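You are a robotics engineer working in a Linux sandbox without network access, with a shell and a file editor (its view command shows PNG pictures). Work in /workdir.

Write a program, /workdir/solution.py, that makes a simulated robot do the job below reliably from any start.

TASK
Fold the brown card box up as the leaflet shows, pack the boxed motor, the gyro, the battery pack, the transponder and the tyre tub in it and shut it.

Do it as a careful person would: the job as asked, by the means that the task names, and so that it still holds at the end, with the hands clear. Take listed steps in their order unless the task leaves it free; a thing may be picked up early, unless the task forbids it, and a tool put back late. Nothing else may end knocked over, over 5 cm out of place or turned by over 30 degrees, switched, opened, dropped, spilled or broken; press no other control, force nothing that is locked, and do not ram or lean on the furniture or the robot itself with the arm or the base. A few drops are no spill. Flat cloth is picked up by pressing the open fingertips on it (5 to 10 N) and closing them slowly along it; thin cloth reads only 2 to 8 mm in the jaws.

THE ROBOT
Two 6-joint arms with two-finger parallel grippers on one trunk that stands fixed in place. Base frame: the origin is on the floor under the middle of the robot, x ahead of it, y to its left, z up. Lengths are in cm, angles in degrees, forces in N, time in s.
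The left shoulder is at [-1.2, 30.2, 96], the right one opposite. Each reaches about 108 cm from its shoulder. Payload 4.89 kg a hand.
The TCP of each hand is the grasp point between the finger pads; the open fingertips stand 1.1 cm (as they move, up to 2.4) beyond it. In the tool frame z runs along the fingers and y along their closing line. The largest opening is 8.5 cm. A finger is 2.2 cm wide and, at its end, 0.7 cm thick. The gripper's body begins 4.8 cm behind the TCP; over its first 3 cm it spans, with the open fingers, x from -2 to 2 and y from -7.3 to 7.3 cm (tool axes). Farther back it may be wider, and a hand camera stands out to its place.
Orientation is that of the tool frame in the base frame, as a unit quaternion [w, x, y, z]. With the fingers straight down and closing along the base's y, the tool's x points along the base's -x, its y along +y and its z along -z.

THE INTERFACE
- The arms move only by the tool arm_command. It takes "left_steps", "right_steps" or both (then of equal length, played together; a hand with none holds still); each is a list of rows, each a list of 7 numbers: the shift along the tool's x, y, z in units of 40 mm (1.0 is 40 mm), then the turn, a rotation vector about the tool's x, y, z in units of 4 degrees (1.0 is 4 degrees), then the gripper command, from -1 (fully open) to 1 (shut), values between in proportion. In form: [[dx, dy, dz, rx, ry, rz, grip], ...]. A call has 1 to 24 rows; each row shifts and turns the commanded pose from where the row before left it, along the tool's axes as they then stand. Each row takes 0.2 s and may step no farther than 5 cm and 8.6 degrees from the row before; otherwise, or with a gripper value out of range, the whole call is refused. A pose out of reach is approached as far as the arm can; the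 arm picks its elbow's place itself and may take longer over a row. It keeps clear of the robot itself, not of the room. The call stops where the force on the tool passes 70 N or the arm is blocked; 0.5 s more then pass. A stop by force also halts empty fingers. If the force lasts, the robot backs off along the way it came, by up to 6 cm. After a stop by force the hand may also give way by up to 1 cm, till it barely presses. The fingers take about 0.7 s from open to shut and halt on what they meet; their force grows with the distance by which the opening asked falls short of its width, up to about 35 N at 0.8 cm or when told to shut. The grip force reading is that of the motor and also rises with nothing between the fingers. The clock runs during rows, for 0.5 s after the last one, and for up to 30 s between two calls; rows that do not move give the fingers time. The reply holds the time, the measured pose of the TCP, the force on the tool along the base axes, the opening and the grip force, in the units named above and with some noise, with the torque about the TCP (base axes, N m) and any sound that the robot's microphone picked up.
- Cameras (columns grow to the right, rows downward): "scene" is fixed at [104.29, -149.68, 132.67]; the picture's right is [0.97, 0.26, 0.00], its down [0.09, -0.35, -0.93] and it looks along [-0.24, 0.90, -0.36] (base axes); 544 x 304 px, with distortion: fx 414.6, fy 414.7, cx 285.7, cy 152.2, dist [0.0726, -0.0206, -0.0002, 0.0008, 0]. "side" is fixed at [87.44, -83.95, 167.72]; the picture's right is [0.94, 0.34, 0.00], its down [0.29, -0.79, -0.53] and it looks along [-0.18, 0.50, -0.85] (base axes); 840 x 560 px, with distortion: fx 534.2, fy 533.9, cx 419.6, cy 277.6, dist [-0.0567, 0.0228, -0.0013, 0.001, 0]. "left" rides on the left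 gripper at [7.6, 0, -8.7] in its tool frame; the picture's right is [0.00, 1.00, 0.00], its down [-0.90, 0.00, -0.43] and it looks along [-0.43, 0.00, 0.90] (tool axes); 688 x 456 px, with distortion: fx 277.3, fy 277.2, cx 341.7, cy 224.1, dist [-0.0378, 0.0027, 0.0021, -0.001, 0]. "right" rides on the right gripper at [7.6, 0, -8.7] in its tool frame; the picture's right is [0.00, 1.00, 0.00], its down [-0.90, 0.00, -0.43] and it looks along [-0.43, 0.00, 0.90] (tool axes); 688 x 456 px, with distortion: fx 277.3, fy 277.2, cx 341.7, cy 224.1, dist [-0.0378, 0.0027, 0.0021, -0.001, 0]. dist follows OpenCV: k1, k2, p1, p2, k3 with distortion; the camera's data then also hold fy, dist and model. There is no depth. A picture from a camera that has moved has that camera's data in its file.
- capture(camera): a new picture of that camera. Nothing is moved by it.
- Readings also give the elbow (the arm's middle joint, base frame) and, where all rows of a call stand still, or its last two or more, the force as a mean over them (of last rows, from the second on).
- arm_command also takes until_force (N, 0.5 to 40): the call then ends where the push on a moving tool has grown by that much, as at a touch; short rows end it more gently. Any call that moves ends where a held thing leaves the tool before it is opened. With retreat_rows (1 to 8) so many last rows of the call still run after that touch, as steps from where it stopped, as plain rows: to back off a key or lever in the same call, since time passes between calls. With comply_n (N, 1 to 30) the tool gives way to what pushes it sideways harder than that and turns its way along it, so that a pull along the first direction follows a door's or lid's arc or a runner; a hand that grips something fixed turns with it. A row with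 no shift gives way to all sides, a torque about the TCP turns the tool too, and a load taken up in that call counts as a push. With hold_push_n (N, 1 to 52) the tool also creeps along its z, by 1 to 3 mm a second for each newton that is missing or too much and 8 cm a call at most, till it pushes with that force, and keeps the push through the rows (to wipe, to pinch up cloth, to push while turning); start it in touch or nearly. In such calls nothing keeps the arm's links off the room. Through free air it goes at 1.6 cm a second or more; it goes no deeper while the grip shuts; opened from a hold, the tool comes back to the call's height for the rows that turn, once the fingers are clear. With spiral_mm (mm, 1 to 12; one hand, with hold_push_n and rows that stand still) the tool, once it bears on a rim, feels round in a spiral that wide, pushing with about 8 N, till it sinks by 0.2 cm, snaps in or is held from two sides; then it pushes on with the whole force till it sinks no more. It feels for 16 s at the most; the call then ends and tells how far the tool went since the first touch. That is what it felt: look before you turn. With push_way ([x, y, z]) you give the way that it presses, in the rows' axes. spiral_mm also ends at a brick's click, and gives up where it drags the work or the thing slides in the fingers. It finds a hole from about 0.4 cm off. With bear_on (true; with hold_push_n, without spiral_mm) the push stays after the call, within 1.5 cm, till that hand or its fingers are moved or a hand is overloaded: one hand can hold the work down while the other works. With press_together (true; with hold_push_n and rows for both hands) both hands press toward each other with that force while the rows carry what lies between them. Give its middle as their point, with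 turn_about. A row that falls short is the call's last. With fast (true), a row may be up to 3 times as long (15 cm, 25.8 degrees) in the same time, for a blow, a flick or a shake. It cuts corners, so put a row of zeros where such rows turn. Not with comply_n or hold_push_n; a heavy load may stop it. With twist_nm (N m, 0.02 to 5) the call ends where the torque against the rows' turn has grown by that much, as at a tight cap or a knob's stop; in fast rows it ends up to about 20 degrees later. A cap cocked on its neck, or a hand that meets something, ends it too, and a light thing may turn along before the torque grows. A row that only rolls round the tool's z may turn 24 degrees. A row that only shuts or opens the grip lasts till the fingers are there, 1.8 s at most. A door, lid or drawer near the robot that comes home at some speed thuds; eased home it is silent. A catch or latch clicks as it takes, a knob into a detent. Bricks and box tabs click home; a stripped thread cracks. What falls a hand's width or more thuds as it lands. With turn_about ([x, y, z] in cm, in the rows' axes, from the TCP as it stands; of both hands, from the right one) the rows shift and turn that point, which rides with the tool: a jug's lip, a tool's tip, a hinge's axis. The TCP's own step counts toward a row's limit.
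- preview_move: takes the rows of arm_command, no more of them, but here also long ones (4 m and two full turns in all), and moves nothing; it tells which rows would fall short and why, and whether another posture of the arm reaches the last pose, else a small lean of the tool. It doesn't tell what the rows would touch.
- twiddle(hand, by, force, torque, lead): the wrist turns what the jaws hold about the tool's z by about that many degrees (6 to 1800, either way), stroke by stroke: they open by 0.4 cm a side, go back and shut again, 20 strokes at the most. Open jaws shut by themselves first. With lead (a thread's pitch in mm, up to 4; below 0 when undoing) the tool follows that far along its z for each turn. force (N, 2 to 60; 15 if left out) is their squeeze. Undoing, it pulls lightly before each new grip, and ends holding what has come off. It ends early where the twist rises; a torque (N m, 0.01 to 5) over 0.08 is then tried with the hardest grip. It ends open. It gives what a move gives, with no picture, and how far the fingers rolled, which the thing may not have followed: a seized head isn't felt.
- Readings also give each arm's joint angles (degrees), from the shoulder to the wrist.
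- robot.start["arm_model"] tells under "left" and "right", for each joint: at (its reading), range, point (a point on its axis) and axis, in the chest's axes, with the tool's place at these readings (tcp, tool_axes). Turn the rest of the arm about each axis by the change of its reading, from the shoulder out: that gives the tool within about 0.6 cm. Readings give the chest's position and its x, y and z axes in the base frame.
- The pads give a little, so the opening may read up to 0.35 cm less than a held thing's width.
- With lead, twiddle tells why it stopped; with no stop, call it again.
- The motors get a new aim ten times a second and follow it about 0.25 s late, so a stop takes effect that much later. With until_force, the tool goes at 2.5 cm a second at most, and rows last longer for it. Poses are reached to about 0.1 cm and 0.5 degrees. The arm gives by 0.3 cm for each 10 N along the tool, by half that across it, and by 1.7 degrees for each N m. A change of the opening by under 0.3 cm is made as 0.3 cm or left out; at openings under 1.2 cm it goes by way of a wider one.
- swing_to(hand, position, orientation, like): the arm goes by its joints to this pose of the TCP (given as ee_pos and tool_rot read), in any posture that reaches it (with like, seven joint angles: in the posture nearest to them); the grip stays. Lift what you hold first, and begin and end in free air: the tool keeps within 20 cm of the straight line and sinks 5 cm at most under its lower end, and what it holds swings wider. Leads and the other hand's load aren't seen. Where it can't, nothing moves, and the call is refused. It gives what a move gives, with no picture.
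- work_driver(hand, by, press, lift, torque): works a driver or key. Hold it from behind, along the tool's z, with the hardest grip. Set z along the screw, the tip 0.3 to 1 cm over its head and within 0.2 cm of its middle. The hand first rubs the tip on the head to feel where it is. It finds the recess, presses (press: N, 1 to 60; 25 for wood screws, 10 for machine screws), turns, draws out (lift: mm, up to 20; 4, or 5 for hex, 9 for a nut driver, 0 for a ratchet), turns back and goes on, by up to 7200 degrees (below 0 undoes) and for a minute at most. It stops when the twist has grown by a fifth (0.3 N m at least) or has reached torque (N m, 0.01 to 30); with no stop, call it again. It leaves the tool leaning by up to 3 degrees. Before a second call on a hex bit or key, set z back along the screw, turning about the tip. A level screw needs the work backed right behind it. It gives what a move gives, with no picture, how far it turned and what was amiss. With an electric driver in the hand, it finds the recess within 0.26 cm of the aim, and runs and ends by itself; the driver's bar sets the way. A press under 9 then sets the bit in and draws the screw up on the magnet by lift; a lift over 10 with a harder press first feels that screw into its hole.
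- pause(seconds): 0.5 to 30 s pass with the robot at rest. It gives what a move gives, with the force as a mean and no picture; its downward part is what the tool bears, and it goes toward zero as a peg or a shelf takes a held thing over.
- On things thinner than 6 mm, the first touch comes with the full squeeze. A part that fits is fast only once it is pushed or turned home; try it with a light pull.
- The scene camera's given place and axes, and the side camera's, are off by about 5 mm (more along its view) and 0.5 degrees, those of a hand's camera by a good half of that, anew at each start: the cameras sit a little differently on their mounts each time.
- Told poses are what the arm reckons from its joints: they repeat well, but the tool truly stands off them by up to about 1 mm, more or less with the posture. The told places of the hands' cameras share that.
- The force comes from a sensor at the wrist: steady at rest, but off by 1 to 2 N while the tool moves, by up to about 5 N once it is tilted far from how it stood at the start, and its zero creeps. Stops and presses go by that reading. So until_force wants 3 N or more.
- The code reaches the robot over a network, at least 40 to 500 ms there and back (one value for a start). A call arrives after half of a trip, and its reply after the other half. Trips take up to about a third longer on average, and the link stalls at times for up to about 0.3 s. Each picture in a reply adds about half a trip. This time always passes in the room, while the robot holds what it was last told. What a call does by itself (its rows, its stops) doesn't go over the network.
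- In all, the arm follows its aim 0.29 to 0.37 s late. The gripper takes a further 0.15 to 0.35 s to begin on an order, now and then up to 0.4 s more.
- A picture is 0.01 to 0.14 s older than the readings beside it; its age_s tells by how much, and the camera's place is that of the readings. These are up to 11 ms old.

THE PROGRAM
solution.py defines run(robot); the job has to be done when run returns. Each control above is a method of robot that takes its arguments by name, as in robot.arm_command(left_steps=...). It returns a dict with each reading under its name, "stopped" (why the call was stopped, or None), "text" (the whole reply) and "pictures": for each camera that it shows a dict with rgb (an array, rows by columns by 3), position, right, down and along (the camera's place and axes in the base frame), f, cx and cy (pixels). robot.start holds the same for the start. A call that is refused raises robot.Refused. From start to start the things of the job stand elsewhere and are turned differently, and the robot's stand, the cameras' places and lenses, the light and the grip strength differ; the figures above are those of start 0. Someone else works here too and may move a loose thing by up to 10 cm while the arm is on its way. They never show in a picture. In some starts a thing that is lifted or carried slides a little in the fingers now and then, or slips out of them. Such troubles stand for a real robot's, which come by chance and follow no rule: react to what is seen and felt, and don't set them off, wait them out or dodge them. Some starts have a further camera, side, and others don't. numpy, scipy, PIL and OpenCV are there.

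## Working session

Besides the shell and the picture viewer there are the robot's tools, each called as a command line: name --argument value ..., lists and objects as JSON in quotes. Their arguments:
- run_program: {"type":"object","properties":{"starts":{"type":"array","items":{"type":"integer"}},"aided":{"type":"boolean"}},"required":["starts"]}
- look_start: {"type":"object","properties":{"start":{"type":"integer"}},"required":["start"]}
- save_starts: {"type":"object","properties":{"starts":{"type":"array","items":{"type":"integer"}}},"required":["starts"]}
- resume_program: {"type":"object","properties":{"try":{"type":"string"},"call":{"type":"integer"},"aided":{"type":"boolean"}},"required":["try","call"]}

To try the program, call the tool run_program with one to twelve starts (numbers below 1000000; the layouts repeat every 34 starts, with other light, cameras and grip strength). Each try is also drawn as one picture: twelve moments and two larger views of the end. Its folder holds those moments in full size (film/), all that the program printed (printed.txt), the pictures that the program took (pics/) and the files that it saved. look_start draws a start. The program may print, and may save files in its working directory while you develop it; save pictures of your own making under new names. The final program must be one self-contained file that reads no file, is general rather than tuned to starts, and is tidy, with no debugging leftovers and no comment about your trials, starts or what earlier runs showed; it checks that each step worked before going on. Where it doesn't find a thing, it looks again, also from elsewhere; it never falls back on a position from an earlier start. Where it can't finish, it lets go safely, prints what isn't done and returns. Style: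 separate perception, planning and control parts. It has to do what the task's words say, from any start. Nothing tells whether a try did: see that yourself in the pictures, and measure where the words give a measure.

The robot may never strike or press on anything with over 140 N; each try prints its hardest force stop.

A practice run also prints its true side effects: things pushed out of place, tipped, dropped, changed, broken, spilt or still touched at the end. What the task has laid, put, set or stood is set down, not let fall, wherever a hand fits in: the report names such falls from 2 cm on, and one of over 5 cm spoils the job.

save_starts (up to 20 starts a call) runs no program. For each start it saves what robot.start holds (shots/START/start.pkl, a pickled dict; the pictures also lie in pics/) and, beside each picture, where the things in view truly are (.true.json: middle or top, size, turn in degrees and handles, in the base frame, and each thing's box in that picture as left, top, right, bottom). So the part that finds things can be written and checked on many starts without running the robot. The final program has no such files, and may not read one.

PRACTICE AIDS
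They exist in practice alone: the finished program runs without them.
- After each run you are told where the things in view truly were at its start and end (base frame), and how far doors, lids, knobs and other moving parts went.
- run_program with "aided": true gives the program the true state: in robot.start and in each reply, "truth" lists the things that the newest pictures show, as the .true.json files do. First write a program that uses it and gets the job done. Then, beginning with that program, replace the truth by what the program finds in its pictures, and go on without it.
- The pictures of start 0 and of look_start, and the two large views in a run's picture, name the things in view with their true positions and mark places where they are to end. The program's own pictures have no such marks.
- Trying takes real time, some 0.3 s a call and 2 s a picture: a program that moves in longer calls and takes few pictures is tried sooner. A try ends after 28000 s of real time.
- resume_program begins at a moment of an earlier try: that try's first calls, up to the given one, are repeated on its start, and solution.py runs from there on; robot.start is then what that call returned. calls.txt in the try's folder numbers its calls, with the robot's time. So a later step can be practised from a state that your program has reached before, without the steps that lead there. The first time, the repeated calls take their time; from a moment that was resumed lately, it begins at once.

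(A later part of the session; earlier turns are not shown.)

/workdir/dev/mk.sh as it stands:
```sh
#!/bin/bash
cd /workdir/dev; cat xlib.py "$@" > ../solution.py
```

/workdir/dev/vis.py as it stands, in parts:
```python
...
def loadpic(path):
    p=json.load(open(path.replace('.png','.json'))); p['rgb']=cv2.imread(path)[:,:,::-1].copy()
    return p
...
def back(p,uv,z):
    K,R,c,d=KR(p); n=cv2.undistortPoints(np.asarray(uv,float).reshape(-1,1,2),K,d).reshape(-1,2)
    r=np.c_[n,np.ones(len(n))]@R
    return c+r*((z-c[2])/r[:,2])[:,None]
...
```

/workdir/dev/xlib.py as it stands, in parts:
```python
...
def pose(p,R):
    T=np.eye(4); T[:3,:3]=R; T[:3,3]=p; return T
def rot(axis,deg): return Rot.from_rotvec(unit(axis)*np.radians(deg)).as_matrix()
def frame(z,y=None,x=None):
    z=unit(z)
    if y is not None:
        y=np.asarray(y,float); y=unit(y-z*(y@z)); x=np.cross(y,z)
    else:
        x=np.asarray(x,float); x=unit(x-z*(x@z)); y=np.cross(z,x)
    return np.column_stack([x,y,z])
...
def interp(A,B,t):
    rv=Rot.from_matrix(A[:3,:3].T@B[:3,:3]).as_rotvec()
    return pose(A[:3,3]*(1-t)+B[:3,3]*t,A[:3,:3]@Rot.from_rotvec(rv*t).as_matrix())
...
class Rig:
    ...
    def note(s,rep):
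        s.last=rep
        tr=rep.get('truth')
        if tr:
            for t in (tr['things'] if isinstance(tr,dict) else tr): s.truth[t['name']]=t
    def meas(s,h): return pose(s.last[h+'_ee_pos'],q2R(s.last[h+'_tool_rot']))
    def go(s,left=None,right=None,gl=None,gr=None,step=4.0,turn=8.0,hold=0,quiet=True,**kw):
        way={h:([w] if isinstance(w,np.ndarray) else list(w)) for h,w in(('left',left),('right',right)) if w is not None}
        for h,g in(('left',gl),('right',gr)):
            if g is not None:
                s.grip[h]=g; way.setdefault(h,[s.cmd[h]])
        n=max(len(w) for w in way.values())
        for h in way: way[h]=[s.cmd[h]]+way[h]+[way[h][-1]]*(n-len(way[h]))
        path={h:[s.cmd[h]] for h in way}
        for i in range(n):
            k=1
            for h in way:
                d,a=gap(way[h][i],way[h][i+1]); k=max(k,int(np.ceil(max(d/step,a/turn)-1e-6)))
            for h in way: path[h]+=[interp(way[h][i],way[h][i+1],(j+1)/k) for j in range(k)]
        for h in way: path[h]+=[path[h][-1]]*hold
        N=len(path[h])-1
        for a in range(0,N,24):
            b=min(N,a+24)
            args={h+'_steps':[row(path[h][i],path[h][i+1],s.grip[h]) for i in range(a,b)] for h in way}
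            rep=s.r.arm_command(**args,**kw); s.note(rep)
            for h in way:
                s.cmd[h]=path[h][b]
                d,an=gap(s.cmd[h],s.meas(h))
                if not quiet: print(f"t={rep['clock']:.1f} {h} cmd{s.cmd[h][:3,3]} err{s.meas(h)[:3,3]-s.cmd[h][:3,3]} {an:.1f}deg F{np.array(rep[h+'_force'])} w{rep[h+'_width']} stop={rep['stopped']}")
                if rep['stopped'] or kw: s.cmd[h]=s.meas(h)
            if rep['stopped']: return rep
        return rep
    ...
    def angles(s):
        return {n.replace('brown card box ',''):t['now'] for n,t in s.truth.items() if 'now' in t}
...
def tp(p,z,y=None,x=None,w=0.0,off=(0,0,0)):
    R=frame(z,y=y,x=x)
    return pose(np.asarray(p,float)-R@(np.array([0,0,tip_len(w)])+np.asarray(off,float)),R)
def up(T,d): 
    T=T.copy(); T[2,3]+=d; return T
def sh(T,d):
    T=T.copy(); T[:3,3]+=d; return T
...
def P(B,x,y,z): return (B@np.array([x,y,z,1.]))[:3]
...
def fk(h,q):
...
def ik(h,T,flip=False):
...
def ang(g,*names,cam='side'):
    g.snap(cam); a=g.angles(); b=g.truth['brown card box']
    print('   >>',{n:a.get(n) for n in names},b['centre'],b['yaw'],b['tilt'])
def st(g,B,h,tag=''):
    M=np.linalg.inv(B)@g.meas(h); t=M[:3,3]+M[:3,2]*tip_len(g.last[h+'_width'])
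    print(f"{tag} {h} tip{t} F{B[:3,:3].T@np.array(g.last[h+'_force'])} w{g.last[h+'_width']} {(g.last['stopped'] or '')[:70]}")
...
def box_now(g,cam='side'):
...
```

resume_program --try "007_start0" --call 38 --aided true

```text
start 0: the program ran to its end; ended at 189 s after 40 calls; force stops 0; side effects: parcel is still touched; parcel good tag was dropped, not set down; picture: runs/012_start0/film.png
truly, at the start (base frame, cm): brown card box middle [80.3, -33.7, 74.1], turned 41.0 degrees; boxed motor middle [106.7, -54.8, 75.2], turned 19.0 degrees; brown card box inside top [80.2, -33.6, 74.3], turned 41.0 degrees; gyro middle [102.7, -35.6, 75.0], turned 107.0 degrees; battery pack middle [97.3, -52.7, 75.2], turned 117.0 degrees; transponder middle [43.2, 2.0, 75.0], turned 131.0 degrees; tyre tub middle [45.0, -9.5, 75.1], turned 168.0 degrees; brown card box lid flap middle [61.7, -12.1, 74.1], turned to 0.0 degrees (shut 90.0, open 0.0); brown card box lid middle [67.6, -19.0, 74.1], turned to 0.0 degrees (shut 90.0, open 0.0); brown card box right lid wing middle [75.9, -11.5, 74.1], turned to 0.0 degrees (shut 90.0, open 0.0); brown card box left lid wing middle [59.0, -26.0, 74.1], turned to 0.0 degrees (shut 90.0, open 0.0); card box leaflet middle [89.8, -9.1, 88.5], turned -45.0 degrees; brown card box back wall middle [73.8, -26.1, 74.1], turned to -0.0 degrees (shut 90.0, open 0.0); brown card box left back ear middle [64.6, -34.1, 74.1], turned to 0.0 degrees (shut 90.0, open 0.0); brown card box right back ear middle [83.1, -18.2, 74.1], turned to 0.0 degrees (shut 90.0, open 0.0); brown card box left side middle [71.0, -41.7, 74.1], turned to 0.0 degrees (shut 90.0, open 0.0)
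truly, at the end (base frame, cm): brown card box middle [64.9, -24.2, 74.1], turned 40.0 degrees; boxed motor middle [106.7, -54.8, 75.2], turned 19.0 degrees; brown card box inside top [64.8, -24.1, 74.3], turned 40.0 degrees; gyro middle [102.7, -35.6, 75.0], turned 107.0 degrees; battery pack middle [97.3, -52.7, 75.2], turned 117.0 degrees; transponder middle [56.2, 20.2, 75.0], turned 134.0 degrees; tyre tub middle [61.4, 10.1, 75.1], turned 166.0 degrees; brown card box back wall middle [58.5, -16.6, 74.1], turned to 0.1 degrees (shut 90.0, open 0.0); brown card box right back ear middle [67.9, -8.8, 74.2], turned to 0.3 degrees (shut 90.0, open 0.0); brown card box right side middle [74.3, -16.4, 74.2], turned to 0.4 degrees (shut 90.0, open 0.0); brown card box lid middle [52.4, -9.3, 74.2], turned to -0.1 degrees (shut 90.0, open 0.0); brown card box left back ear middle [49.2, -24.5, 74.2], turned to 0.8 degrees (shut 90.0, open 0.0); brown card box right lid wing middle [60.7, -1.9, 74.2], turned to 0.3 degrees (shut 90.0, open 0.0); brown card box left side middle [55.5, -32.1, 74.2], turned to 0.5 degrees (shut 90.0, open 0.0); brown card box front wall middle [71.3, -31.9, 74.2], turned to -0.0 degrees (shut 90.0, open 0.0); brown card box left lid wing middle [43.7, -16.3, 74.2], turned to 0.5 degrees (shut 90.0, open 0.0)
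truly, parts that move: brown card box lid flap turns from 90 (shut) to 0 (open) degrees: 0 at the start, 0 to 0 on the way, 0 at the end; brown card box lid turns from 90 (shut) to 0 (open) degrees: 0 at the start, -0.1 to 0 on the way, -0.1 at the end; brown card box right lid wing turns from 90 (shut) to 0 (open) degrees: 0 at the start, 0 to 0.3 on the way, 0.3 at the end; brown card box left lid wing turns from 90 (shut) to 0 (open) degrees: 0 at the start, 0 to 0.6 on the way, 0.5 at the end; brown card box back wall turns from 90 (shut) to 0 (open) degrees: -0 at the start, -0 to 0.1 on the way, 0.1 at the end; brown card box left back ear turns from 90 (shut) to 0 (open) degrees: 0 at the start, 0 to 0.8 on the way, 0.8 at the end; brown card box right back ear turns from 90 (shut) to 0 (open) degrees: 0 at the start, 0 to 0.3 on the way, 0.3 at the end; brown card box left side turns from 90 (shut) to 0 (open) degrees: 0 at the start, 0 to 0.6 on the way, 0.5 at the end
 left tip[0.04 2.93 0.26] F[ 1.13  5.6  26.9 ] w8.61 
 left tip[-7.15  2.73 -0.13] F[ 9.18  0.96 18.6 ] w8.8 
[1.17 0.04 0.  ]
 left tip[5.   1.96 0.72] F[-2.27  7.7  24.1 ] w0.0 
15 right tip[-21.43  -0.9   11.95] F[ 1.19  0.26 -0.9 ] w0.0 
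   >> {'left side': 0.6} [64.8, -24.2, 74.1] 40.0 0
back right tip[-22.    -0.67  10.34] F[ 1.69  0.2  -0.2 ] w0.0 
   >> {'left side': 0.6} [64.8, -24.2, 74.1] 40.0 0
30 right tip[-20.74  -1.1   12.78] F[ 0.98  0.32 -0.7 ] w0.0 
   >> {'left side': 0.6} [64.8, -24.2, 74.1] 40.0 0
back right tip[-21.95  -0.72  10.32] F[ 1.76  0.14 -0.3 ] w0.0 
   >> {'left side': 0.6} [64.8, -24.2, 74.1] 40.0 0
60 right tip[-18.65  -1.51  13.79] F[ 0.85 -0.11 -0.5 ] w0.0 
   >> {'left side': 0.6} [64.8, -24.2, 74.1] 40.0 0
back right tip[-21.98  -0.69  10.37] F[ 1.55  0.06 -0.4 ] w0.0 
   >> {'left side': 0.6} [64.8, -24.2, 74.1] 40.0 0
90 right tip[-16.37  -1.93  13.51] F[ 0.13  0.43 -0.4 ] w0.0 
   >> {'left side': 0.6} [64.8, -24.2, 74.1] 40.0 0
back right tip[-21.44  -0.94  12.01] F[ 1.62  0.13 -0.3 ] w0.0 
   >> {'left side': 0.6} [64.8, -24.2, 74.1] 40.0 0
110 right tip[-15.1   -2.05  12.58] F[0.06 0.21 0.1 ] w0.0 
   >> {'left side': 0.6} [64.9, -24.2, 74.1] 40.0 0
back right tip[-20.44  -1.19  13.13] F[ 1.77 -0.01 -0.7 ] w0.0 
   >> {'left side': 0.6} [64.9, -24.2, 74.1] 40.0 0
130 right tip[-14.24  -2.08  11.25] F[-0.34 -0.37  0.2 ] w0.0 
   >> {'left side': 0.6} [64.9, -24.2, 74.1] 40.0 0
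back right tip[-19.04  -1.5   13.82] F[ 1.13  0.18 -0.1 ] w0.0 
   >> {'left side': 0.6} [64.9, -24.2, 74.1] 40.0 0
150 right tip[-13.96  -2.07   9.66] F[-0.41 -0.44  0.3 ] w0.0 
   >> {'left side': 0.6} [64.9, -24.2, 74.1] 40.0 0
back right tip[-17.51  -1.74  13.87] F[ 0.85  0.03 -0.5 ] w0.0 
   >> {'left side': 0.5} [64.9, -24.2, 74.1] 40.0 0
   >> {'left side': 0.5} [64.9, -24.2, 74.1] 40.0 0
```

View /workdir/runs/012_start0/film.png

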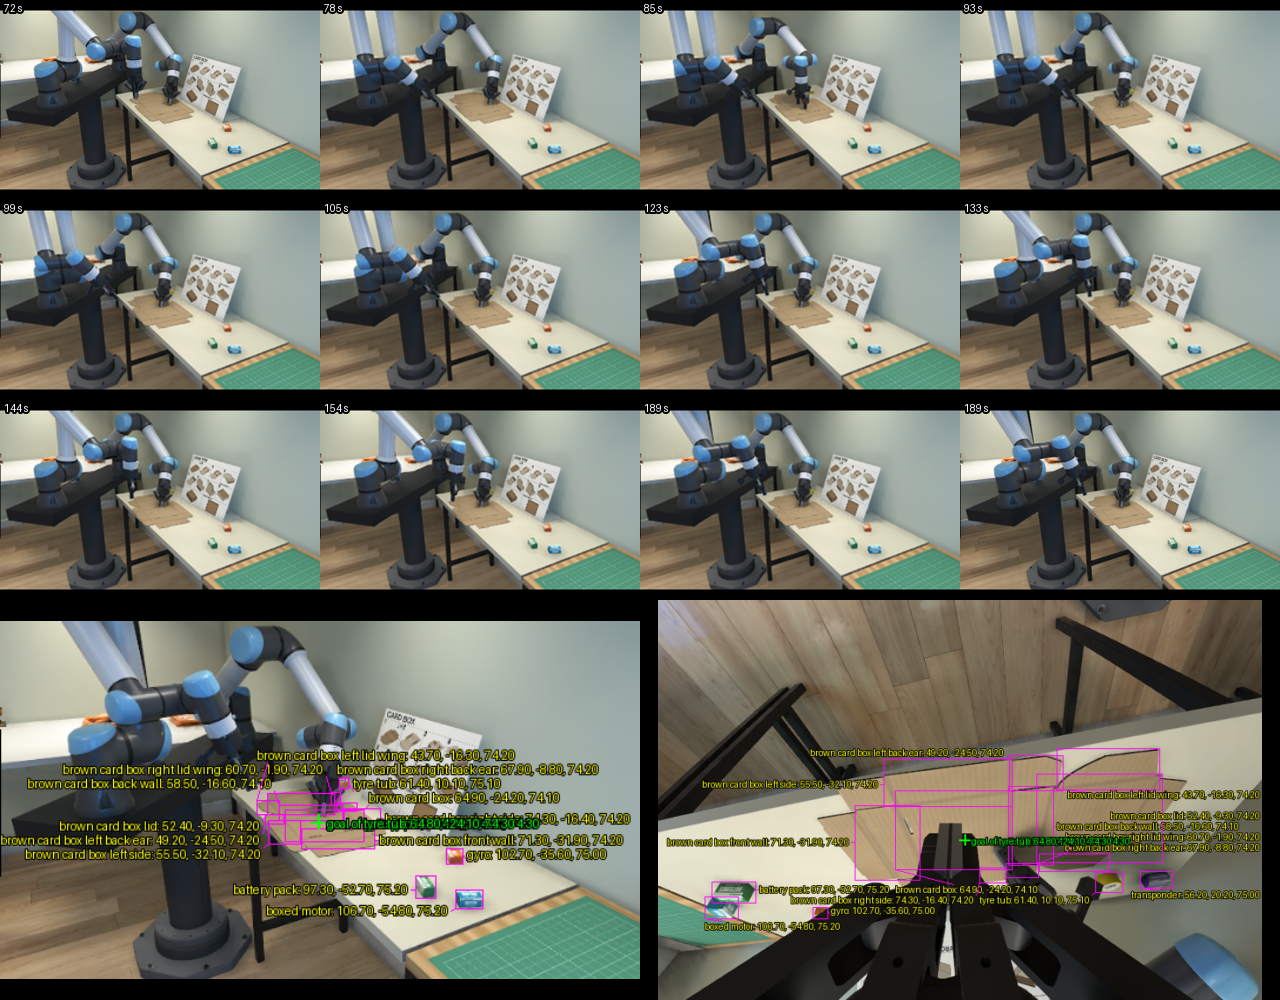

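```bash
cd /workdir; sed -n 38,54p runs/012_start0/calls.txt; ls runs/012_start0/pics | head -8
```

```text
38 74.6 s arm_command
39 77.8 s arm_command
40 78.7 s arm_command
41 82.7 s arm_command
42 85.0 s arm_command
43 88.3 s arm_command
44 88.4 s capture
45 89.5 s arm_command
46 93.4 s arm_command
47 95.7 s arm_command
48 96.7 s arm_command
49 99.2 s arm_command
50 99.3 s capture
51 101.9 s arm_command
52 102.0 s capture
53 105.2 s arm_command
54 105.3 s capture
061_side.json
061_side.png
069_side.json
069_side.png
071_side.json
071_side.png
074_side.json
074_side.png
```

```bash
cd /workdir/dev; python3 - <<'E'
s=open('xlib.py').read()
s=s.replace("""                if rep['stopped'] or kw: s.cmd[h]=s.meas(h)
""","""                if d>1.3 or an>4: print('!! short',h,round(d,1),round(an,1),[l for l in rep['text'].split('\\n') if not l.startswith(('left_','right_','chest','clock'))])
                if rep['stopped'] or kw or d>1.3 or an>4: s.cmd[h]=s.meas(h)
                if rep['stopped'] and not kw: print('!! stop',rep['stopped'])
""")
open('xlib.py','w').write(s)
E
cat > e3.py <<'E'
def run(robot):
    g=Rig(robot)
    B=box_now(g); X,Y=B[:3,0],B[:3,1]
    g.go(left=up(g.cmd['left'],6)); H=tp(P(B,5,2,.3+.6),-Z-Y*.5-X*.45,y=X)
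    g.go(left=up(H,5),gl=1,hold=3); g.go(left=up(H,.5)); g.go(left=up(H,-.35),step=.3,hold=3); st(g,B,'left')
    def G(th,r=4.0):
        t=np.radians(th); a=np.radians(np.interp(th,[0,40,100,170],[45,45,35,10]))
        n=np.array([-np.sin(t),0,-np.cos(t)]); r=np.interp(th,[0,60],[3.6,3.6]); p=np.array([-9.65-r*np.cos(t),0,.15+r*np.sin(t)])+n*.15
        zd=-Z*np.cos(a)+X*np.sin(a); T=tp(P(B,*p),zd,y=Y); nb=B[:3,:3]@n
        return sh(T,nb*(1.1*abs(T[:3,0]@nb)+max(0,(5.2-r)*np.sin(np.radians(45-th)))))
    g.go(right=[up(sh(G(-10),-X*4),6),sh(G(-10),-X*4),G(-10)])
    last=-10
    for th in (15,30,60,90,110,130,150):
        g.go(right=[G(a) for a in np.arange(last,th+1,5)],hold=3); st(g,B,'right',th); ang(g,'left side')
        last=max(-10,th-75)
        g.go(right=[G(a) for a in np.arange(th,last-1,-5)],hold=3); ang(g,'left side')
    g.note(robot.pause(seconds=30)); ang(g,'left side')
E
./mk.sh e3.py
```

```text
(no output)
```

resume_program --try "012_start0" --call 43 --aided true

```text
start 0: the program ran to its end; ended at 180 s after 36 calls; force stops 0; side effects: parcel is still touched; parcel good tag was dropped, not set down; picture: runs/013_start0/film.png
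truly, at the start (base frame, cm): brown card box middle [80.3, -33.7, 74.1], turned 41.0 degrees; boxed motor middle [106.7, -54.8, 75.2], turned 19.0 degrees; brown card box inside top [80.2, -33.6, 74.3], turned 41.0 degrees; gyro middle [102.7, -35.6, 75.0], turned 107.0 degrees; battery pack middle [97.3, -52.7, 75.2], turned 117.0 degrees; transponder middle [43.2, 2.0, 75.0], turned 131.0 degrees; tyre tub middle [45.0, -9.5, 75.1], turned 168.0 degrees; brown card box lid flap middle [61.7, -12.1, 74.1], turned to 0.0 degrees (shut 90.0, open 0.0); brown card box lid middle [67.6, -19.0, 74.1], turned to 0.0 degrees (shut 90.0, open 0.0); brown card box right lid wing middle [75.9, -11.5, 74.1], turned to 0.0 degrees (shut 90.0, open 0.0); brown card box left lid wing middle [59.0, -26.0, 74.1], turned to 0.0 degrees (shut 90.0, open 0.0); card box leaflet middle [89.8, -9.1, 88.5], turned -45.0 degrees; brown card box back wall middle [73.8, -26.1, 74.1], turned to -0.0 degrees (shut 90.0, open 0.0); brown card box left back ear middle [64.6, -34.1, 74.1], turned to 0.0 degrees (shut 90.0, open 0.0); brown card box right back ear middle [83.1, -18.2, 74.1], turned to 0.0 degrees (shut 90.0, open 0.0); brown card box left side middle [71.0, -41.7, 74.1], turned to 0.0 degrees (shut 90.0, open 0.0)
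truly, at the end (base frame, cm): brown card box middle [60.0, -24.0, 74.2], turned 43.0 degrees; boxed motor middle [106.7, -54.8, 75.2], turned 19.0 degrees; brown card box inside top [59.9, -23.9, 74.4], turned 43.0 degrees; gyro middle [102.7, -35.6, 75.0], turned 107.0 degrees; battery pack middle [97.3, -52.7, 75.2], turned 117.0 degrees; transponder middle [56.2, 20.2, 75.0], turned 134.0 degrees; tyre tub middle [61.4, 10.1, 75.1], turned 166.0 degrees; brown card box left side middle [51.1, -32.3, 73.9], turned to -11.0 degrees (shut 90.0, open 0.0); brown card box right side middle [68.9, -15.6, 74.2], turned to 1.5 degrees (shut 90.0, open 0.0); brown card box back wall middle [53.2, -16.7, 74.2], turned to 0.1 degrees (shut 90.0, open 0.0); brown card box right back ear middle [62.1, -8.4, 74.2], turned to 0.3 degrees (shut 90.0, open 0.0); brown card box left back ear middle [44.3, -25.1, 74.0], turned to 1.7 degrees (shut 90.0, open 0.0); brown card box left front ear middle [58.0, -39.6, 73.9], turned to -0.0 degrees (shut 90.0, open 0.0); brown card box front wall middle [66.8, -31.3, 74.3], turned to 0.4 degrees (shut 90.0, open 0.0); brown card box right front ear middle [75.8, -22.9, 74.2], turned to 0.1 degrees (shut 90.0, open 0.0); brown card box wall top middle [68.8, -33.4, 74.3], turned to 0.0 degrees (shut 90.0, open 0.0)
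truly, parts that move: brown card box lid flap turns from 90 (shut) to 0 (open) degrees: 0 at the start, 0 to 0 on the way, 0 at the end; brown card box lid turns from 90 (shut) to 0 (open) degrees: 0 at the start, -0.1 to 0 on the way, -0.1 at the end; brown card box right lid wing turns from 90 (shut) to 0 (open) degrees: 0 at the start, 0 to 0.3 on the way, 0.3 at the end; brown card box left lid wing turns from 90 (shut) to 0 (open) degrees: 0 at the start, 0 to 0 on the way, 0 at the end; brown card box back wall turns from 90 (shut) to 0 (open) degrees: -0 at the start, -0 to 0.7 on the way, 0.1 at the end; brown card box left back ear turns from 90 (shut) to 0 (open) degrees: 0 at the start, 0 to 4.4 on the way, 1.7 at the end; brown card box right back ear turns from 90 (shut) to 0 (open) degrees: 0 at the start, 0 to 0.3 on the way, 0.3 at the end; brown card box left side turns from 90 (shut) to 0 (open) degrees: 0 at the start, -50.1 to 0.5 on the way, -11 at the end
 or arm so far: 51 N', 'stops so far: 4']
15 right tip[-21.89  -0.7   10.16] F[ 1.49 -0.02 -0.3 ] w0.0 
   >> {'left side': 0.5} [60.0, -23.9, 74.1] 43.0 0
!! short right 15.6 11.6 ["right hand out of reach, approached as far as the arm can: row 1 (row 1: the arm would meet the robot's body; short by 3.4 cm and 3.0 degrees)", "right joints allow a turn about the tool's z of: [0.0, -90.0]", 'hardest press of base, trunk or arm so far: 51 N', 'stops so far: 4']
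   >> {'left side': 0.5} [60.0, -23.9, 74.1] 43.0 0
!! short right 12.7 11.6 ["right hand out of reach, approached as far as the arm can: row 1 (row 1: the arm would meet the robot's body; short by 3.9 cm and 3.0 degrees)", "right joints allow a turn about the tool's z of: [0.0, -90.0]", 'hardest press of base, trunk or arm so far: 51 N', 'stops so far: 4']
30 right tip[-21.89  -0.7   10.16] F[ 1.2  -0.03 -0.2 ] w0.0 
   >> {'left side': 0.5} [60.0, -23.9, 74.1] 43.0 0
!! short right 13.2 9.1 ["right hand out of reach, approached as far as the arm can: row 1 (row 1: the arm would meet the robot's body; short by 0.8 cm and 1.0 degrees)", "right joints allow a turn about the tool's z of: [250.0, -90.0]", 'hardest press of base, trunk or arm so far: 51 N', 'stops so far: 4']
   >> {'left side': 0.5} [60.0, -23.9, 74.1] 43.0 0
!! short right 9.6 8.4 ["right hand out of reach, approached as far as the arm can: row 1 (row 1: the arm would meet the robot's body; short by 3.3 cm and 2.0 degrees)", "right joints allow a turn about the tool's z of: [250.0, -90.0]", 'hardest press of base, trunk or arm so far: 51 N', 'stops so far: 4']
60 right tip[-20.28  -0.56   8.31] F[ 1.41  0.05 -0.2 ] w0.0 
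   >> {'left side': 0.5} [60.0, -23.9, 74.1] 43.0 0
   >> {'left side': -50.1} [59.7, -24.1, 74.5] 43.0 2
90 right tip[-10.7    0.01   3.81] F[ 1.05  0.25 -0.8 ] w0.0 
   >> {'left side': -11.5} [59.9, -24.0, 74.2] 43.0 1
   >> {'left side': -28.9} [59.9, -24.0, 74.4] 43.0 1
110 right tip[-9.18  0.02  3.82] F[ 0.99  0.04 -0.5 ] w0.0 
   >> {'left side': -11.5} [59.9, -24.0, 74.2] 43.0 1
   >> {'left side': -11.3} [60.0, -24.0, 74.2] 43.0 1
130 right tip[-7.82 -0.03  3.31] F[ 0.71  0.03 -0.2 ] w0.0 
   >> {'left side': -11.2} [60.0, -24.0, 74.2] 43.0 1
   >> {'left side': -11.2} [60.0, -24.0, 74.2] 43.0 1
150 right tip[-6.75 -0.01  2.31] F[0.49 0.23 0.  ] w0.0 
   >> {'left side': -11.1} [60.0, -24.0, 74.2] 43.0 1
   >> {'left side': -11.0} [60.0, -24.0, 74.2] 43.0 1
   >> {'left side': -11.0} [60.0, -24.0, 74.2] 43.0 1
```

```bash
cd /workdir/dev; cat > /tmp/t.py <<'E'
import sys; sys.path.insert(0,'/workdir/dev')
from vis import *
from xlib import *
p=loadpic('/workdir/shots/0/pics/000_side.png')
print(back(p,[(15,260),(137,313),(330,30)],79.75), back(p,[(137,313)],77))
B=pose([60,-24,74],rot(Z,43)); X,Y=B[:3,0],B[:3,1]
for tip,a in(((-21.89,-.7,10.16),45+11.6),((-20.28,-.56,8.31),45+8)):
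  for aa in (a,90-a):
    T=tp(P(B,*tip),-Z*np.cos(np.radians(aa))+X*np.sin(np.radians(aa)),y=Y); q=ik('right',T); f=fk('right',q); print(q,f['E'],f['W1'],f['W2'],f['W3'])
E
python3 /tmp/t.py; head -5 ../runs/013_start0/printed.txt | cut -c1-300; sed -n 44,50p ../runs/013_start0/calls.txt
cat > e3.py <<'E'
def run(robot):
    g=Rig(robot)
    B=box_now(g); X,Y=B[:3,0],B[:3,1]
    def G(th,r=3.6):
        t=np.radians(th); a=np.radians(np.interp(th,[0,40,100,170],[20,20,20,0]))
        n=np.array([-np.sin(t),0,-np.cos(t)]); p=np.array([-9.65-r*np.cos(t),0,.15+r*np.sin(t)])+n*.15
        zd=-Z*np.cos(a)+X*np.sin(a); T=tp(P(B,*p),zd,y=Y); nb=B[:3,:3]@n
        return sh(T,nb*(1.1*abs(T[:3,0]@nb)+max(0,(5.2-r)*np.sin(np.radians(70-th)))))
    def E(th):
        t=np.radians(th); a=np.radians(20); zd=-Z*np.cos(a)+X*np.sin(a)
        return tp(P(B,-9.65-5.15*np.cos(t),0,5.15*np.sin(t)),zd,y=Y,off=(1.1*np.sign(frame(zd,y=Y)[:,0]@X),0,-1.5))
    g.go(right=up(sh(E(0),-X*2),8)); g.go(right=sh(E(0),-X*2)); st(g,B,'right')
    last=0
    for th in (15,30,45,60,90):
        g.go(right=[E(a) for a in np.arange(last,th+1,5)],hold=3); st(g,B,'right',th); ang(g,'left side')
        last=max(0,th-75)
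        g.go(right=[E(a) for a in np.arange(th,last-1,-5)]+[sh(E(last),-X*.5)],hold=3); ang(g,'left side')
    for th in (110,130,150,165):
        g.go(right=[E(a) for a in np.arange(last,70,5)]+[G(a) for a in np.arange(70,th+1,5)],hold=3); st(g,B,'right',th); ang(g,'left side')
        last=40
        g.go(right=[G(a) for a in np.arange(th,70,-5)]+[E(a) for a in np.arange(70,last-1,-5)],hold=3); ang(g,'left side')
    g.note(robot.pause(seconds=30)); ang(g,'left side')
E
./mk.sh e3.py
```

```text
[[-10.87 -56.39  79.75]
 [ 20.69 -57.77  79.75]
 [ 16.53  36.54  79.75]] [[ 18.6  -56.95  77.  ]]
[ -61.14   -3.91  160.96  136.73   35.95 -114.58] [  4.6  -39.46 138.4 ] [ 11.98 -52.85 102.3 ] [ 23.67 -46.4  102.3 ] [ 28.2  -54.61  98.83]
[-42.72  -9.83 154.45 147.43  56.71 -84.88] [  0.67 -37.08 137.88] [ 17.34 -52.48 105.92] [ 26.4  -42.67 105.92] [ 33.74 -49.45 106.41]
[ -54.68    5.47  161.64  157.06   37.68 -102.62] [  8.34 -45.31 138.31] [ 13.4  -52.44 100.09] [ 24.29 -44.72 100.09] [ 29.98 -52.76  98.35]
[-42.16  -1.49 156.49 158.64  53.15 -83.94] [  5.18 -41.26 138.49] [ 17.46 -52.38 102.96] [ 26.42 -42.48 102.96] [ 33.82 -49.18 103.59]
 left tip[4.64 2.14 0.73] F[-1.98  7.57 23.1 ] w0.0 
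!! short right 15.7 11.6 ["right hand out of reach, approached as far as the arm can: row 1 (row 1: the arm would meet the robot's body; short by 2.7 cm and 4.0 degrees)", "right joints allow a turn about the tool's z of: [250.0, -90.0]", 'hardest press of base, trunk or arm so far: 51 N', 'stops so
!! short right 13.7 11.6 ["right hand out of reach, approached as far as the arm can: row 1 (row 1: the arm would meet the robot's body; short by 3.8 cm and 3.0 degrees)", "right joints allow a turn about the tool's z of: [0.0, -90.0]", 'hardest press of base, trunk or arm so far: 51 N', 'stops so f
15 right tip[-21.89  -0.7   10.16] F[ 1.49 -0.02 -0.3 ] w0.0 
   >> {'left side': 0.5} [60.0, -23.9, 74.1] 43.0 0
44 88.4 s capture
45 89.7 s arm_command
46 93.6 s arm_command
47 94.7 s arm_command
48 96.7 s arm_command
49 97.6 s arm_command
50 98.6 s arm_command
```

resume_program --try "013_start0" --call 48 --aided true

```text
start 0: the program ran to its end; ended at 216 s after 45 calls; force stops 0; side effects: parcel is still touched; parcel good tag was dropped, not set down; picture: runs/014_start0/film.png
truly, at the start (base frame, cm): brown card box middle [80.3, -33.7, 74.1], turned 41.0 degrees; boxed motor middle [106.7, -54.8, 75.2], turned 19.0 degrees; brown card box inside top [80.2, -33.6, 74.3], turned 41.0 degrees; gyro middle [102.7, -35.6, 75.0], turned 107.0 degrees; battery pack middle [97.3, -52.7, 75.2], turned 117.0 degrees; transponder middle [43.2, 2.0, 75.0], turned 131.0 degrees; tyre tub middle [45.0, -9.5, 75.1], turned 168.0 degrees; brown card box lid flap middle [61.7, -12.1, 74.1], turned to 0.0 degrees (shut 90.0, open 0.0); brown card box lid middle [67.6, -19.0, 74.1], turned to 0.0 degrees (shut 90.0, open 0.0); brown card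 box right lid wing middle [75.9, -11.5, 74.1], turned to 0.0 degrees (shut 90.0, open 0.0); brown card box left lid wing middle [59.0, -26.0, 74.1], turned to 0.0 degrees (shut 90.0, open 0.0); card box leaflet middle [89.8, -9.1, 88.5], turned -45.0 degrees; brown card box back wall middle [73.8, -26.1, 74.1], turned to -0.0 degrees (shut 90.0, open 0.0); brown card box left back ear middle [64.6, -34.1, 74.1], turned to 0.0 degrees (shut 90.0, open 0.0); brown card box right back ear middle [83.1, -18.2, 74.1], turned to 0.0 degrees (shut 90.0, open 0.0); brown card box left side middle [71.0, -41.7, 74.1], turned to 0.0 degrees (shut 90.0, open 0.0)
truly, at the end (base frame, cm): brown card box middle [60.2, -23.8, 74.1], turned 43.0 degrees; boxed motor middle [106.7, -54.8, 75.2], turned 19.0 degrees; brown card box inside top [60.1, -23.7, 74.3], turned 43.0 degrees; gyro middle [102.7, -35.6, 75.0], turned 107.0 degrees; battery pack middle [97.3, -52.7, 75.2], turned 117.0 degrees; transponder middle [56.2, 20.2, 75.0], turned 134.0 degrees; tyre tub middle [61.4, 10.1, 75.1], turned 166.0 degrees; brown card box left side middle [53.2, -30.4, 76.7], turned to 89.4 degrees (shut 90.0, open 0.0); brown card box right side middle [69.1, -15.4, 74.2], turned to 0.4 degrees (shut 90.0, open 0.0); brown card box back wall middle [53.4, -16.6, 74.1], turned to 0.1 degrees (shut 90.0, open 0.0); brown card box right back ear middle [62.3, -8.2, 74.2], turned to 0.3 degrees (shut 90.0, open 0.0); brown card box left back ear middle [45.5, -24.7, 76.7], turned to -35.4 degrees (shut 90.0, open 0.0); brown card box left front ear middle [58.4, -38.5, 76.7], turned to -35.4 degrees (shut 90.0, open 0.0); brown card box front wall middle [67.1, -31.1, 74.2], turned to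 0.0 degrees (shut 90.0, open 0.0); brown card box right front ear middle [76.0, -22.7, 74.2], turned to 0.1 degrees (shut 90.0, open 0.0); brown card box wall top middle [69.0, -33.2, 74.2], turned to 0.0 degrees (shut 90.0, open 0.0)
truly, parts that move: brown card box lid flap turns from 90 (shut) to 0 (open) degrees: 0 at the start, 0 to 0 on the way, 0 at the end; brown card box lid turns from 90 (shut) to 0 (open) degrees: 0 at the start, -0.1 to 0 on the way, -0 at the end; brown card box right lid wing turns from 90 (shut) to 0 (open) degrees: 0 at the start, 0 to 0.3 on the way, 0.3 at the end; brown card box left lid wing turns from 90 (shut) to 0 (open) degrees: 0 at the start, 0 to 0 on the way, 0 at the end; brown card box back wall turns from 90 (shut) to 0 (open) degrees: -0 at the start, -0 to 0.1 on the way, 0.1 at the end; brown card box left back ear turns from 90 (shut) to 0 (open) degrees: 0 at the start, -72.5 to 0.8 on the way, -35.4 at the end; brown card box right back ear turns from 90 (shut) to 0 (open) degrees: 0 at the start, 0 to 0.3 on the way, 0.3 at the end; brown card box left side turns from 90 (shut) to 0 (open) degrees: 0 at the start, 0 to 159.3 on the way, 89.4 at the end
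 right tip[-17.29   0.08  -1.75] F[ 1.06 -0.03  0.  ] w0.0 
15 right tip[-15.18   0.07  -0.51] F[-4.36 -0.73 -2.1 ] w0.0 
   >> {'left side': 9.1} [60.0, -23.9, 74.1] 43.0 0
   >> {'left side': 0.7} [60.0, -23.9, 74.1] 43.0 0
30 right tip[-14.83   0.05   0.76] F[-6.18 -1.36 -1.8 ] w0.0 
   >> {'left side': 24.5} [60.1, -23.9, 74.1] 43.0 0
   >> {'left side': 9.1} [60.1, -23.9, 74.1] 43.0 0
45 right tip[-13.93   0.07   1.95] F[-5.79 -0.36  0.3 ] w0.0 
   >> {'left side': 42.3} [60.1, -23.9, 74.1] 43.0 0
   >> {'left side': 19.0} [60.1, -23.9, 74.1] 43.0 0
60 right tip[-12.78   0.09   2.76] F[-3.48  0.37  0.  ] w0.0 
   >> {'left side': 58.6} [60.1, -23.9, 74.1] 43.0 0
   >> {'left side': 28.3} [60.1, -23.9, 74.1] 43.0 0
90 right tip[-10.2    0.09   3.36] F[-3.46 -0.2  -1.2 ] w0.0 
   >> {'left side': 97.3} [60.1, -23.9, 74.1] 43.0 0
   >> {'left side': 49.9} [60.1, -23.9, 74.1] 43.0 0
110 right tip[-9.43  0.08  3.9 ] F[-2.97  0.03 -1.  ] w0.0 
   >> {'left side': 107.2} [60.1, -23.9, 74.1] 43.0 0
   >> {'left side': 56.8} [60.1, -23.9, 74.1] 43.0 0
130 right tip[-7.94  0.03  3.54] F[-2.73 -0.88  0.7 ] w0.0 
   >> {'left side': 128.1} [60.1, -23.9, 74.1] 43.0 0
   >> {'left side': 67.9} [60.1, -23.9, 74.1] 43.0 0
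150 right tip[-6.97  0.05  2.66] F[-8.12 -0.51  5.4 ] w0.0 
   >> {'left side': 145.3} [60.2, -23.8, 74.1] 43.0 0
   >> {'left side': 80.5} [60.2, -23.8, 74.1] 43.0 0
165 right tip[-6.43  0.06  1.77] F[-9.29 -1.33  8.3 ] w0.0 
   >> {'left side': 159.3} [60.2, -23.8, 74.1] 43.0 0
   >> {'left side': 89.4} [60.2, -23.8, 74.1] 43.0 0
   >> {'left side': 89.4} [60.2, -23.8, 74.1] 43.0 0
```

```bash
cd /workdir/dev
cat > e3.py <<'E'
def run(robot):
    g=Rig(robot)
    B=pose([64.4,-18.5,74],rot(Z,44.3)); X,Y=B[:3,0],B[:3,1]
    al=np.radians(-3); zd=-Z*np.cos(al)-X*np.sin(al)
    F=lambda x,z: tp(P(B,x,0,z),zd,x=-X,off=(-1.1,0,0))
    g.go(right=F(-15.6,3),hold=2); st(g,B,'right','free'); g.go(right=F(-15.4,0.02),step=1,hold=3)
    g.go(right=F(-14.35,.08),step=.2,hold=3); st(g,B,'right','   ')
    T=g.cmd['right']; last=0
    A=lambda a: sh(T,X*5.15*(1-np.cos(np.radians(a)))+Z*5.15*np.sin(np.radians(a)))
    for th in (8,12,16,20,25,30,36,44):
        g.go(right=[A(a) for a in np.linspace(last,th,3)[1:]],step=.3,hold=1); st(g,B,'right',th); ang(g,'left side'); last=th
        if th>8 and g.angles()['left side']<th*.55: break
    g.go(right=sh(g.cmd['right'],-X*3+Z*1),hold=3); ang(g,'left side')
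E
./mk.sh e3.py
```

```text
(no output)
```

resume_program --try "007_start0" --call 38 --aided true

```text
start 0: the program ran to its end; ended at 89 s after 11 calls; force stops 0; side effects: parcel is still touched; parcel good tag was dropped, not set down; picture: runs/015_start0/film.png
truly, at the start (base frame, cm): brown card box middle [80.3, -33.7, 74.1], turned 41.0 degrees; boxed motor middle [106.7, -54.8, 75.2], turned 19.0 degrees; brown card box inside top [80.2, -33.6, 74.3], turned 41.0 degrees; gyro middle [102.7, -35.6, 75.0], turned 107.0 degrees; battery pack middle [97.3, -52.7, 75.2], turned 117.0 degrees; transponder middle [43.2, 2.0, 75.0], turned 131.0 degrees; tyre tub middle [45.0, -9.5, 75.1], turned 168.0 degrees; brown card box lid flap middle [61.7, -12.1, 74.1], turned to 0.0 degrees (shut 90.0, open 0.0); brown card box lid middle [67.6, -19.0, 74.1], turned to 0.0 degrees (shut 90.0, open 0.0); brown card box right lid wing middle [75.9, -11.5, 74.1], turned to 0.0 degrees (shut 90.0, open 0.0); brown card box left lid wing middle [59.0, -26.0, 74.1], turned to 0.0 degrees (shut 90.0, open 0.0); card box leaflet middle [89.8, -9.1, 88.5], turned -45.0 degrees; brown card box back wall middle [73.8, -26.1, 74.1], turned to -0.0 degrees (shut 90.0, open 0.0); brown card box left back ear middle [64.6, -34.1, 74.1], turned to 0.0 degrees (shut 90.0, open 0.0); brown card box right back ear middle [83.1, -18.2, 74.1], turned to 0.0 degrees (shut 90.0, open 0.0); brown card box left side middle [71.0, -41.7, 74.1], turned to 0.0 degrees (shut 90.0, open 0.0)
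truly, at the end (base frame, cm): brown card box middle [64.5, -18.4, 74.1], turned 44.0 degrees; boxed motor middle [106.7, -54.8, 75.2], turned 19.0 degrees; brown card box inside top [64.4, -18.3, 74.3], turned 44.0 degrees; gyro middle [102.7, -35.6, 75.0], turned 107.0 degrees; battery pack middle [97.3, -52.7, 75.2], turned 117.0 degrees; transponder middle [56.2, 20.2, 75.0], turned 134.0 degrees; brown card box right side middle [73.3, -10.0, 74.2], turned to 0.4 degrees (shut 90.0, open 0.0); brown card box left side middle [55.6, -26.8, 74.2], turned to 0.0 degrees (shut 90.0, open 0.0); brown card box back wall middle [57.6, -11.2, 74.1], turned to 0.1 degrees (shut 90.0, open 0.0); brown card box right back ear middle [66.5, -2.8, 74.2], turned to 0.3 degrees (shut 90.0, open 0.0); brown card box left front ear middle [62.5, -34.1, 74.2], turned to -0.0 degrees (shut 90.0, open 0.0); brown card box left back ear middle [48.8, -19.6, 74.2], turned to 0.3 degrees (shut 90.0, open 0.0); brown card box front wall middle [71.4, -25.6, 74.2], turned to 0.0 degrees (shut 90.0, open 0.0); brown card box right front ear middle [80.2, -17.3, 74.2], turned to 0.1 degrees (shut 90.0, open 0.0); brown card box wall top middle [73.4, -27.7, 74.2], turned to 0.0 degrees (shut 90.0, open 0.0); brown card box lid middle [51.1, -4.3, 74.2], turned to -0.1 degrees (shut 90.0, open 0.0)
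truly, parts that move: brown card box lid flap turns from 90 (shut) to 0 (open) degrees: 0 at the start, 0 to 0 on the way, 0 at the end; brown card box lid turns from 90 (shut) to 0 (open) degrees: 0 at the start, -0.1 to 0 on the way, -0.1 at the end; brown card box right lid wing turns from 90 (shut) to 0 (open) degrees: 0 at the start, 0 to 0.3 on the way, 0.3 at the end; brown card box left lid wing turns from 90 (shut) to 0 (open) degrees: 0 at the start, 0 to 0 on the way, 0 at the end; brown card box back wall turns from 90 (shut) to 0 (open) degrees: -0 at the start, -0 to 0.1 on the way, 0.1 at the end; brown card box left back ear turns from 90 (shut) to 0 (open) degrees: 0 at the start, 0 to 0.3 on the way, 0.3 at the end; brown card box right back ear turns from 90 (shut) to 0 (open) degrees: 0 at the start, 0 to 0.3 on the way, 0.3 at the end; brown card box left side turns from 90 (shut) to 0 (open) degrees: 0 at the start, 0 to 8.6 on the way, 0 at the end
free right tip[-16.73  -0.01   2.95] F[ 0.07 -0.21  0.4 ] w0.0 
    right tip[-15.75  -0.04   0.04] F[-7.19 -1.79  2.8 ] w0.0 
8 right tip[-15.66  -0.04   0.59] F[-7.19 -1.5  -1.4 ] w0.0 
   >> {'left side': 5.9} [64.5, -18.4, 74.1] 44.0 0
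12 right tip[-15.58  -0.03   0.9 ] F[-7.49 -0.8  -1.2 ] w0.0 
   >> {'left side': 8.6} [64.5, -18.4, 74.1] 44.0 0
16 right tip[-15.22  -0.05   1.44] F[0.07 0.07 0.  ] w0.0 
   >> {'left side': 0.0} [64.5, -18.4, 74.1] 44.0 0
   >> {'left side': 0.0} [64.5, -18.4, 74.1] 44.0 0
```

```bash
cd /workdir/dev; sed -i 's/g.go(right=F(-14.35,.08),step=.2,hold=3)/g.go(left=up(g.cmd["left"],-.5),step=.3,hold=2); st(g,B,"left"); g.go(right=F(-14.0,.08),step=.2,hold=3)/' e3.py; ./mk.sh e3.py
```

```text
(no output)
```

resume_program --try "007_start0" --call 38 --aided true

```text
start 0: the program ran to its end; ended at 93 s after 14 calls; force stops 0; side effects: parcel is still touched; parcel good tag was dropped, not set down; picture: runs/016_start0/film.png
truly, at the start (base frame, cm): brown card box middle [80.3, -33.7, 74.1], turned 41.0 degrees; boxed motor middle [106.7, -54.8, 75.2], turned 19.0 degrees; brown card box inside top [80.2, -33.6, 74.3], turned 41.0 degrees; gyro middle [102.7, -35.6, 75.0], turned 107.0 degrees; battery pack middle [97.3, -52.7, 75.2], turned 117.0 degrees; transponder middle [43.2, 2.0, 75.0], turned 131.0 degrees; tyre tub middle [45.0, -9.5, 75.1], turned 168.0 degrees; brown card box lid flap middle [61.7, -12.1, 74.1], turned to 0.0 degrees (shut 90.0, open 0.0); brown card box lid middle [67.6, -19.0, 74.1], turned to 0.0 degrees (shut 90.0, open 0.0); brown card box right lid wing middle [75.9, -11.5, 74.1], turned to 0.0 degrees (shut 90.0, open 0.0); brown card box left lid wing middle [59.0, -26.0, 74.1], turned to 0.0 degrees (shut 90.0, open 0.0); card box leaflet middle [89.8, -9.1, 88.5], turned -45.0 degrees; brown card box back wall middle [73.8, -26.1, 74.1], turned to -0.0 degrees (shut 90.0, open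 0.0); brown card box left back ear middle [64.6, -34.1, 74.1], turned to 0.0 degrees (shut 90.0, open 0.0); brown card box right back ear middle [83.1, -18.2, 74.1], turned to 0.0 degrees (shut 90.0, open 0.0); brown card box left side middle [71.0, -41.7, 74.1], turned to 0.0 degrees (shut 90.0, open 0.0)
truly, at the end (base frame, cm): brown card box middle [64.7, -18.3, 74.1], turned 43.0 degrees; boxed motor middle [106.7, -54.8, 75.2], turned 19.0 degrees; brown card box inside top [64.5, -18.2, 74.3], turned 43.0 degrees; gyro middle [102.7, -35.6, 75.0], turned 107.0 degrees; battery pack middle [97.3, -52.7, 75.2], turned 117.0 degrees; transponder middle [56.2, 20.2, 75.0], turned 134.0 degrees; brown card box right side middle [73.5, -9.9, 74.2], turned to 0.4 degrees (shut 90.0, open 0.0); brown card box left side middle [55.8, -26.7, 74.2], turned to 0.9 degrees (shut 90.0, open 0.0); brown card box back wall middle [57.8, -11.1, 74.1], turned to 0.1 degrees (shut 90.0, open 0.0); brown card box right back ear middle [66.7, -2.7, 74.2], turned to 0.3 degrees (shut 90.0, open 0.0); brown card box left front ear middle [62.7, -34.0, 74.2], turned to -0.0 degrees (shut 90.0, open 0.0); brown card box left back ear middle [49.0, -19.5, 74.2], turned to 0.3 degrees (shut 90.0, open 0.0); brown card box front wall middle [71.5, -25.6, 74.2], turned to 0.0 degrees (shut 90.0, open 0.0); brown card box right front ear middle [80.4, -17.2, 74.2], turned to 0.1 degrees (shut 90.0, open 0.0); brown card box wall top middle [73.5, -27.7, 74.2], turned to 0.0 degrees (shut 90.0, open 0.0); brown card box lid middle [51.3, -4.2, 74.2], turned to -0.1 degrees (shut 90.0, open 0.0)
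truly, parts that move: brown card box lid flap turns from 90 (shut) to 0 (open) degrees: 0 at the start, 0 to 0 on the way, 0 at the end; brown card box lid turns from 90 (shut) to 0 (open) degrees: 0 at the start, -0.1 to 0 on the way, -0.1 at the end; brown card box right lid wing turns from 90 (shut) to 0 (open) degrees: 0 at the start, 0 to 0.3 on the way, 0.3 at the end; brown card box left lid wing turns from 90 (shut) to 0 (open) degrees: 0 at the start, 0 to 0 on the way, 0 at the end; brown card box back wall turns from 90 (shut) to 0 (open) degrees: -0 at the start, -0 to 0.1 on the way, 0.1 at the end; brown card box left back ear turns from 90 (shut) to 0 (open) degrees: 0 at the start, 0 to 0.3 on the way, 0.3 at the end; brown card box right back ear turns from 90 (shut) to 0 (open) degrees: 0 at the start, 0 to 0.3 on the way, 0.3 at the end; brown card box left side turns from 90 (shut) to 0 (open) degrees: 0 at the start, 0 to 14.3 on the way, 0.9 at the end
free right tip[-16.73  -0.01   2.95] F[ 0.07 -0.21  0.4 ] w0.0 
 left tip[4.96 1.97 0.72] F[-2.31  9.24 27.4 ] w0.0 
    right tip[-15.59  -0.06   0.03] F[-15.03  -2.66   4.  ] w0.0 
8 right tip[-15.5   -0.03   0.63] F[-12.98  -2.7   -0.4 ] w0.0 
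   >> {'left side': 6.7} [64.6, -18.4, 74.1] 43.0 0
12 right tip[-15.44  -0.02   0.98] F[-12.27  -2.7   -1.3 ] w0.0 
   >> {'left side': 10.7} [64.6, -18.3, 74.1] 43.0 0
16 right tip[-15.33  -0.05   1.27] F[-13.28  -1.44  -1.5 ] w0.0 
   >> {'left side': 14.3} [64.6, -18.3, 74.1] 43.0 0
20 right tip[-14.73   0.01   1.81] F[-0.14 -0.   -0.3 ] w0.0 
   >> {'left side': 0.9} [64.7, -18.3, 74.1] 43.0 0
   >> {'left side': 0.9} [64.7, -18.3, 74.1] 43.0 0
```

```bash
cd /workdir/dev; cat > e3.py <<'E'
def run(robot):
    g=Rig(robot)
    B=pose([64.4,-18.5,74],rot(Z,44.3)); X,Y=B[:3,0],B[:3,1]
    al=np.radians(-6); zd=-Z*np.cos(al)-X*np.sin(al)
    F=lambda x,z: tp(P(B,x,-2,z),zd,y=X,w=8.5,off=(0,-4.25,0))
    g.go(right=F(-15.6,3),gr=-1,hold=2); st(g,B,'right','free'); g.go(right=F(-15.4,0.02),step=1,hold=3)
    g.go(left=up(g.cmd["left"],-.5),step=.3,hold=2); st(g,B,"left")
    g.go(right=F(-14.1,.07),step=.2,hold=3); st(g,B,'right','   ')
    T=g.cmd['right']; last=0
    A=lambda a: sh(T,X*5.15*(1-np.cos(np.radians(a)))+Z*5.15*np.sin(np.radians(a)))
    for th in (8,12,16,20,25,30,36,44):
        g.go(right=[A(a) for a in np.linspace(last,th,3)[1:]],step=.3,hold=1); st(g,B,'right',th); ang(g,'left side'); last=th
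        if th>8 and g.angles()['left side']<th*.55: break
    g.go(right=sh(g.cmd['right'],-X*1.5+Z*1),hold=3); ang(g,'left side')
E
./mk.sh e3.py
```

```text
(no output)
```

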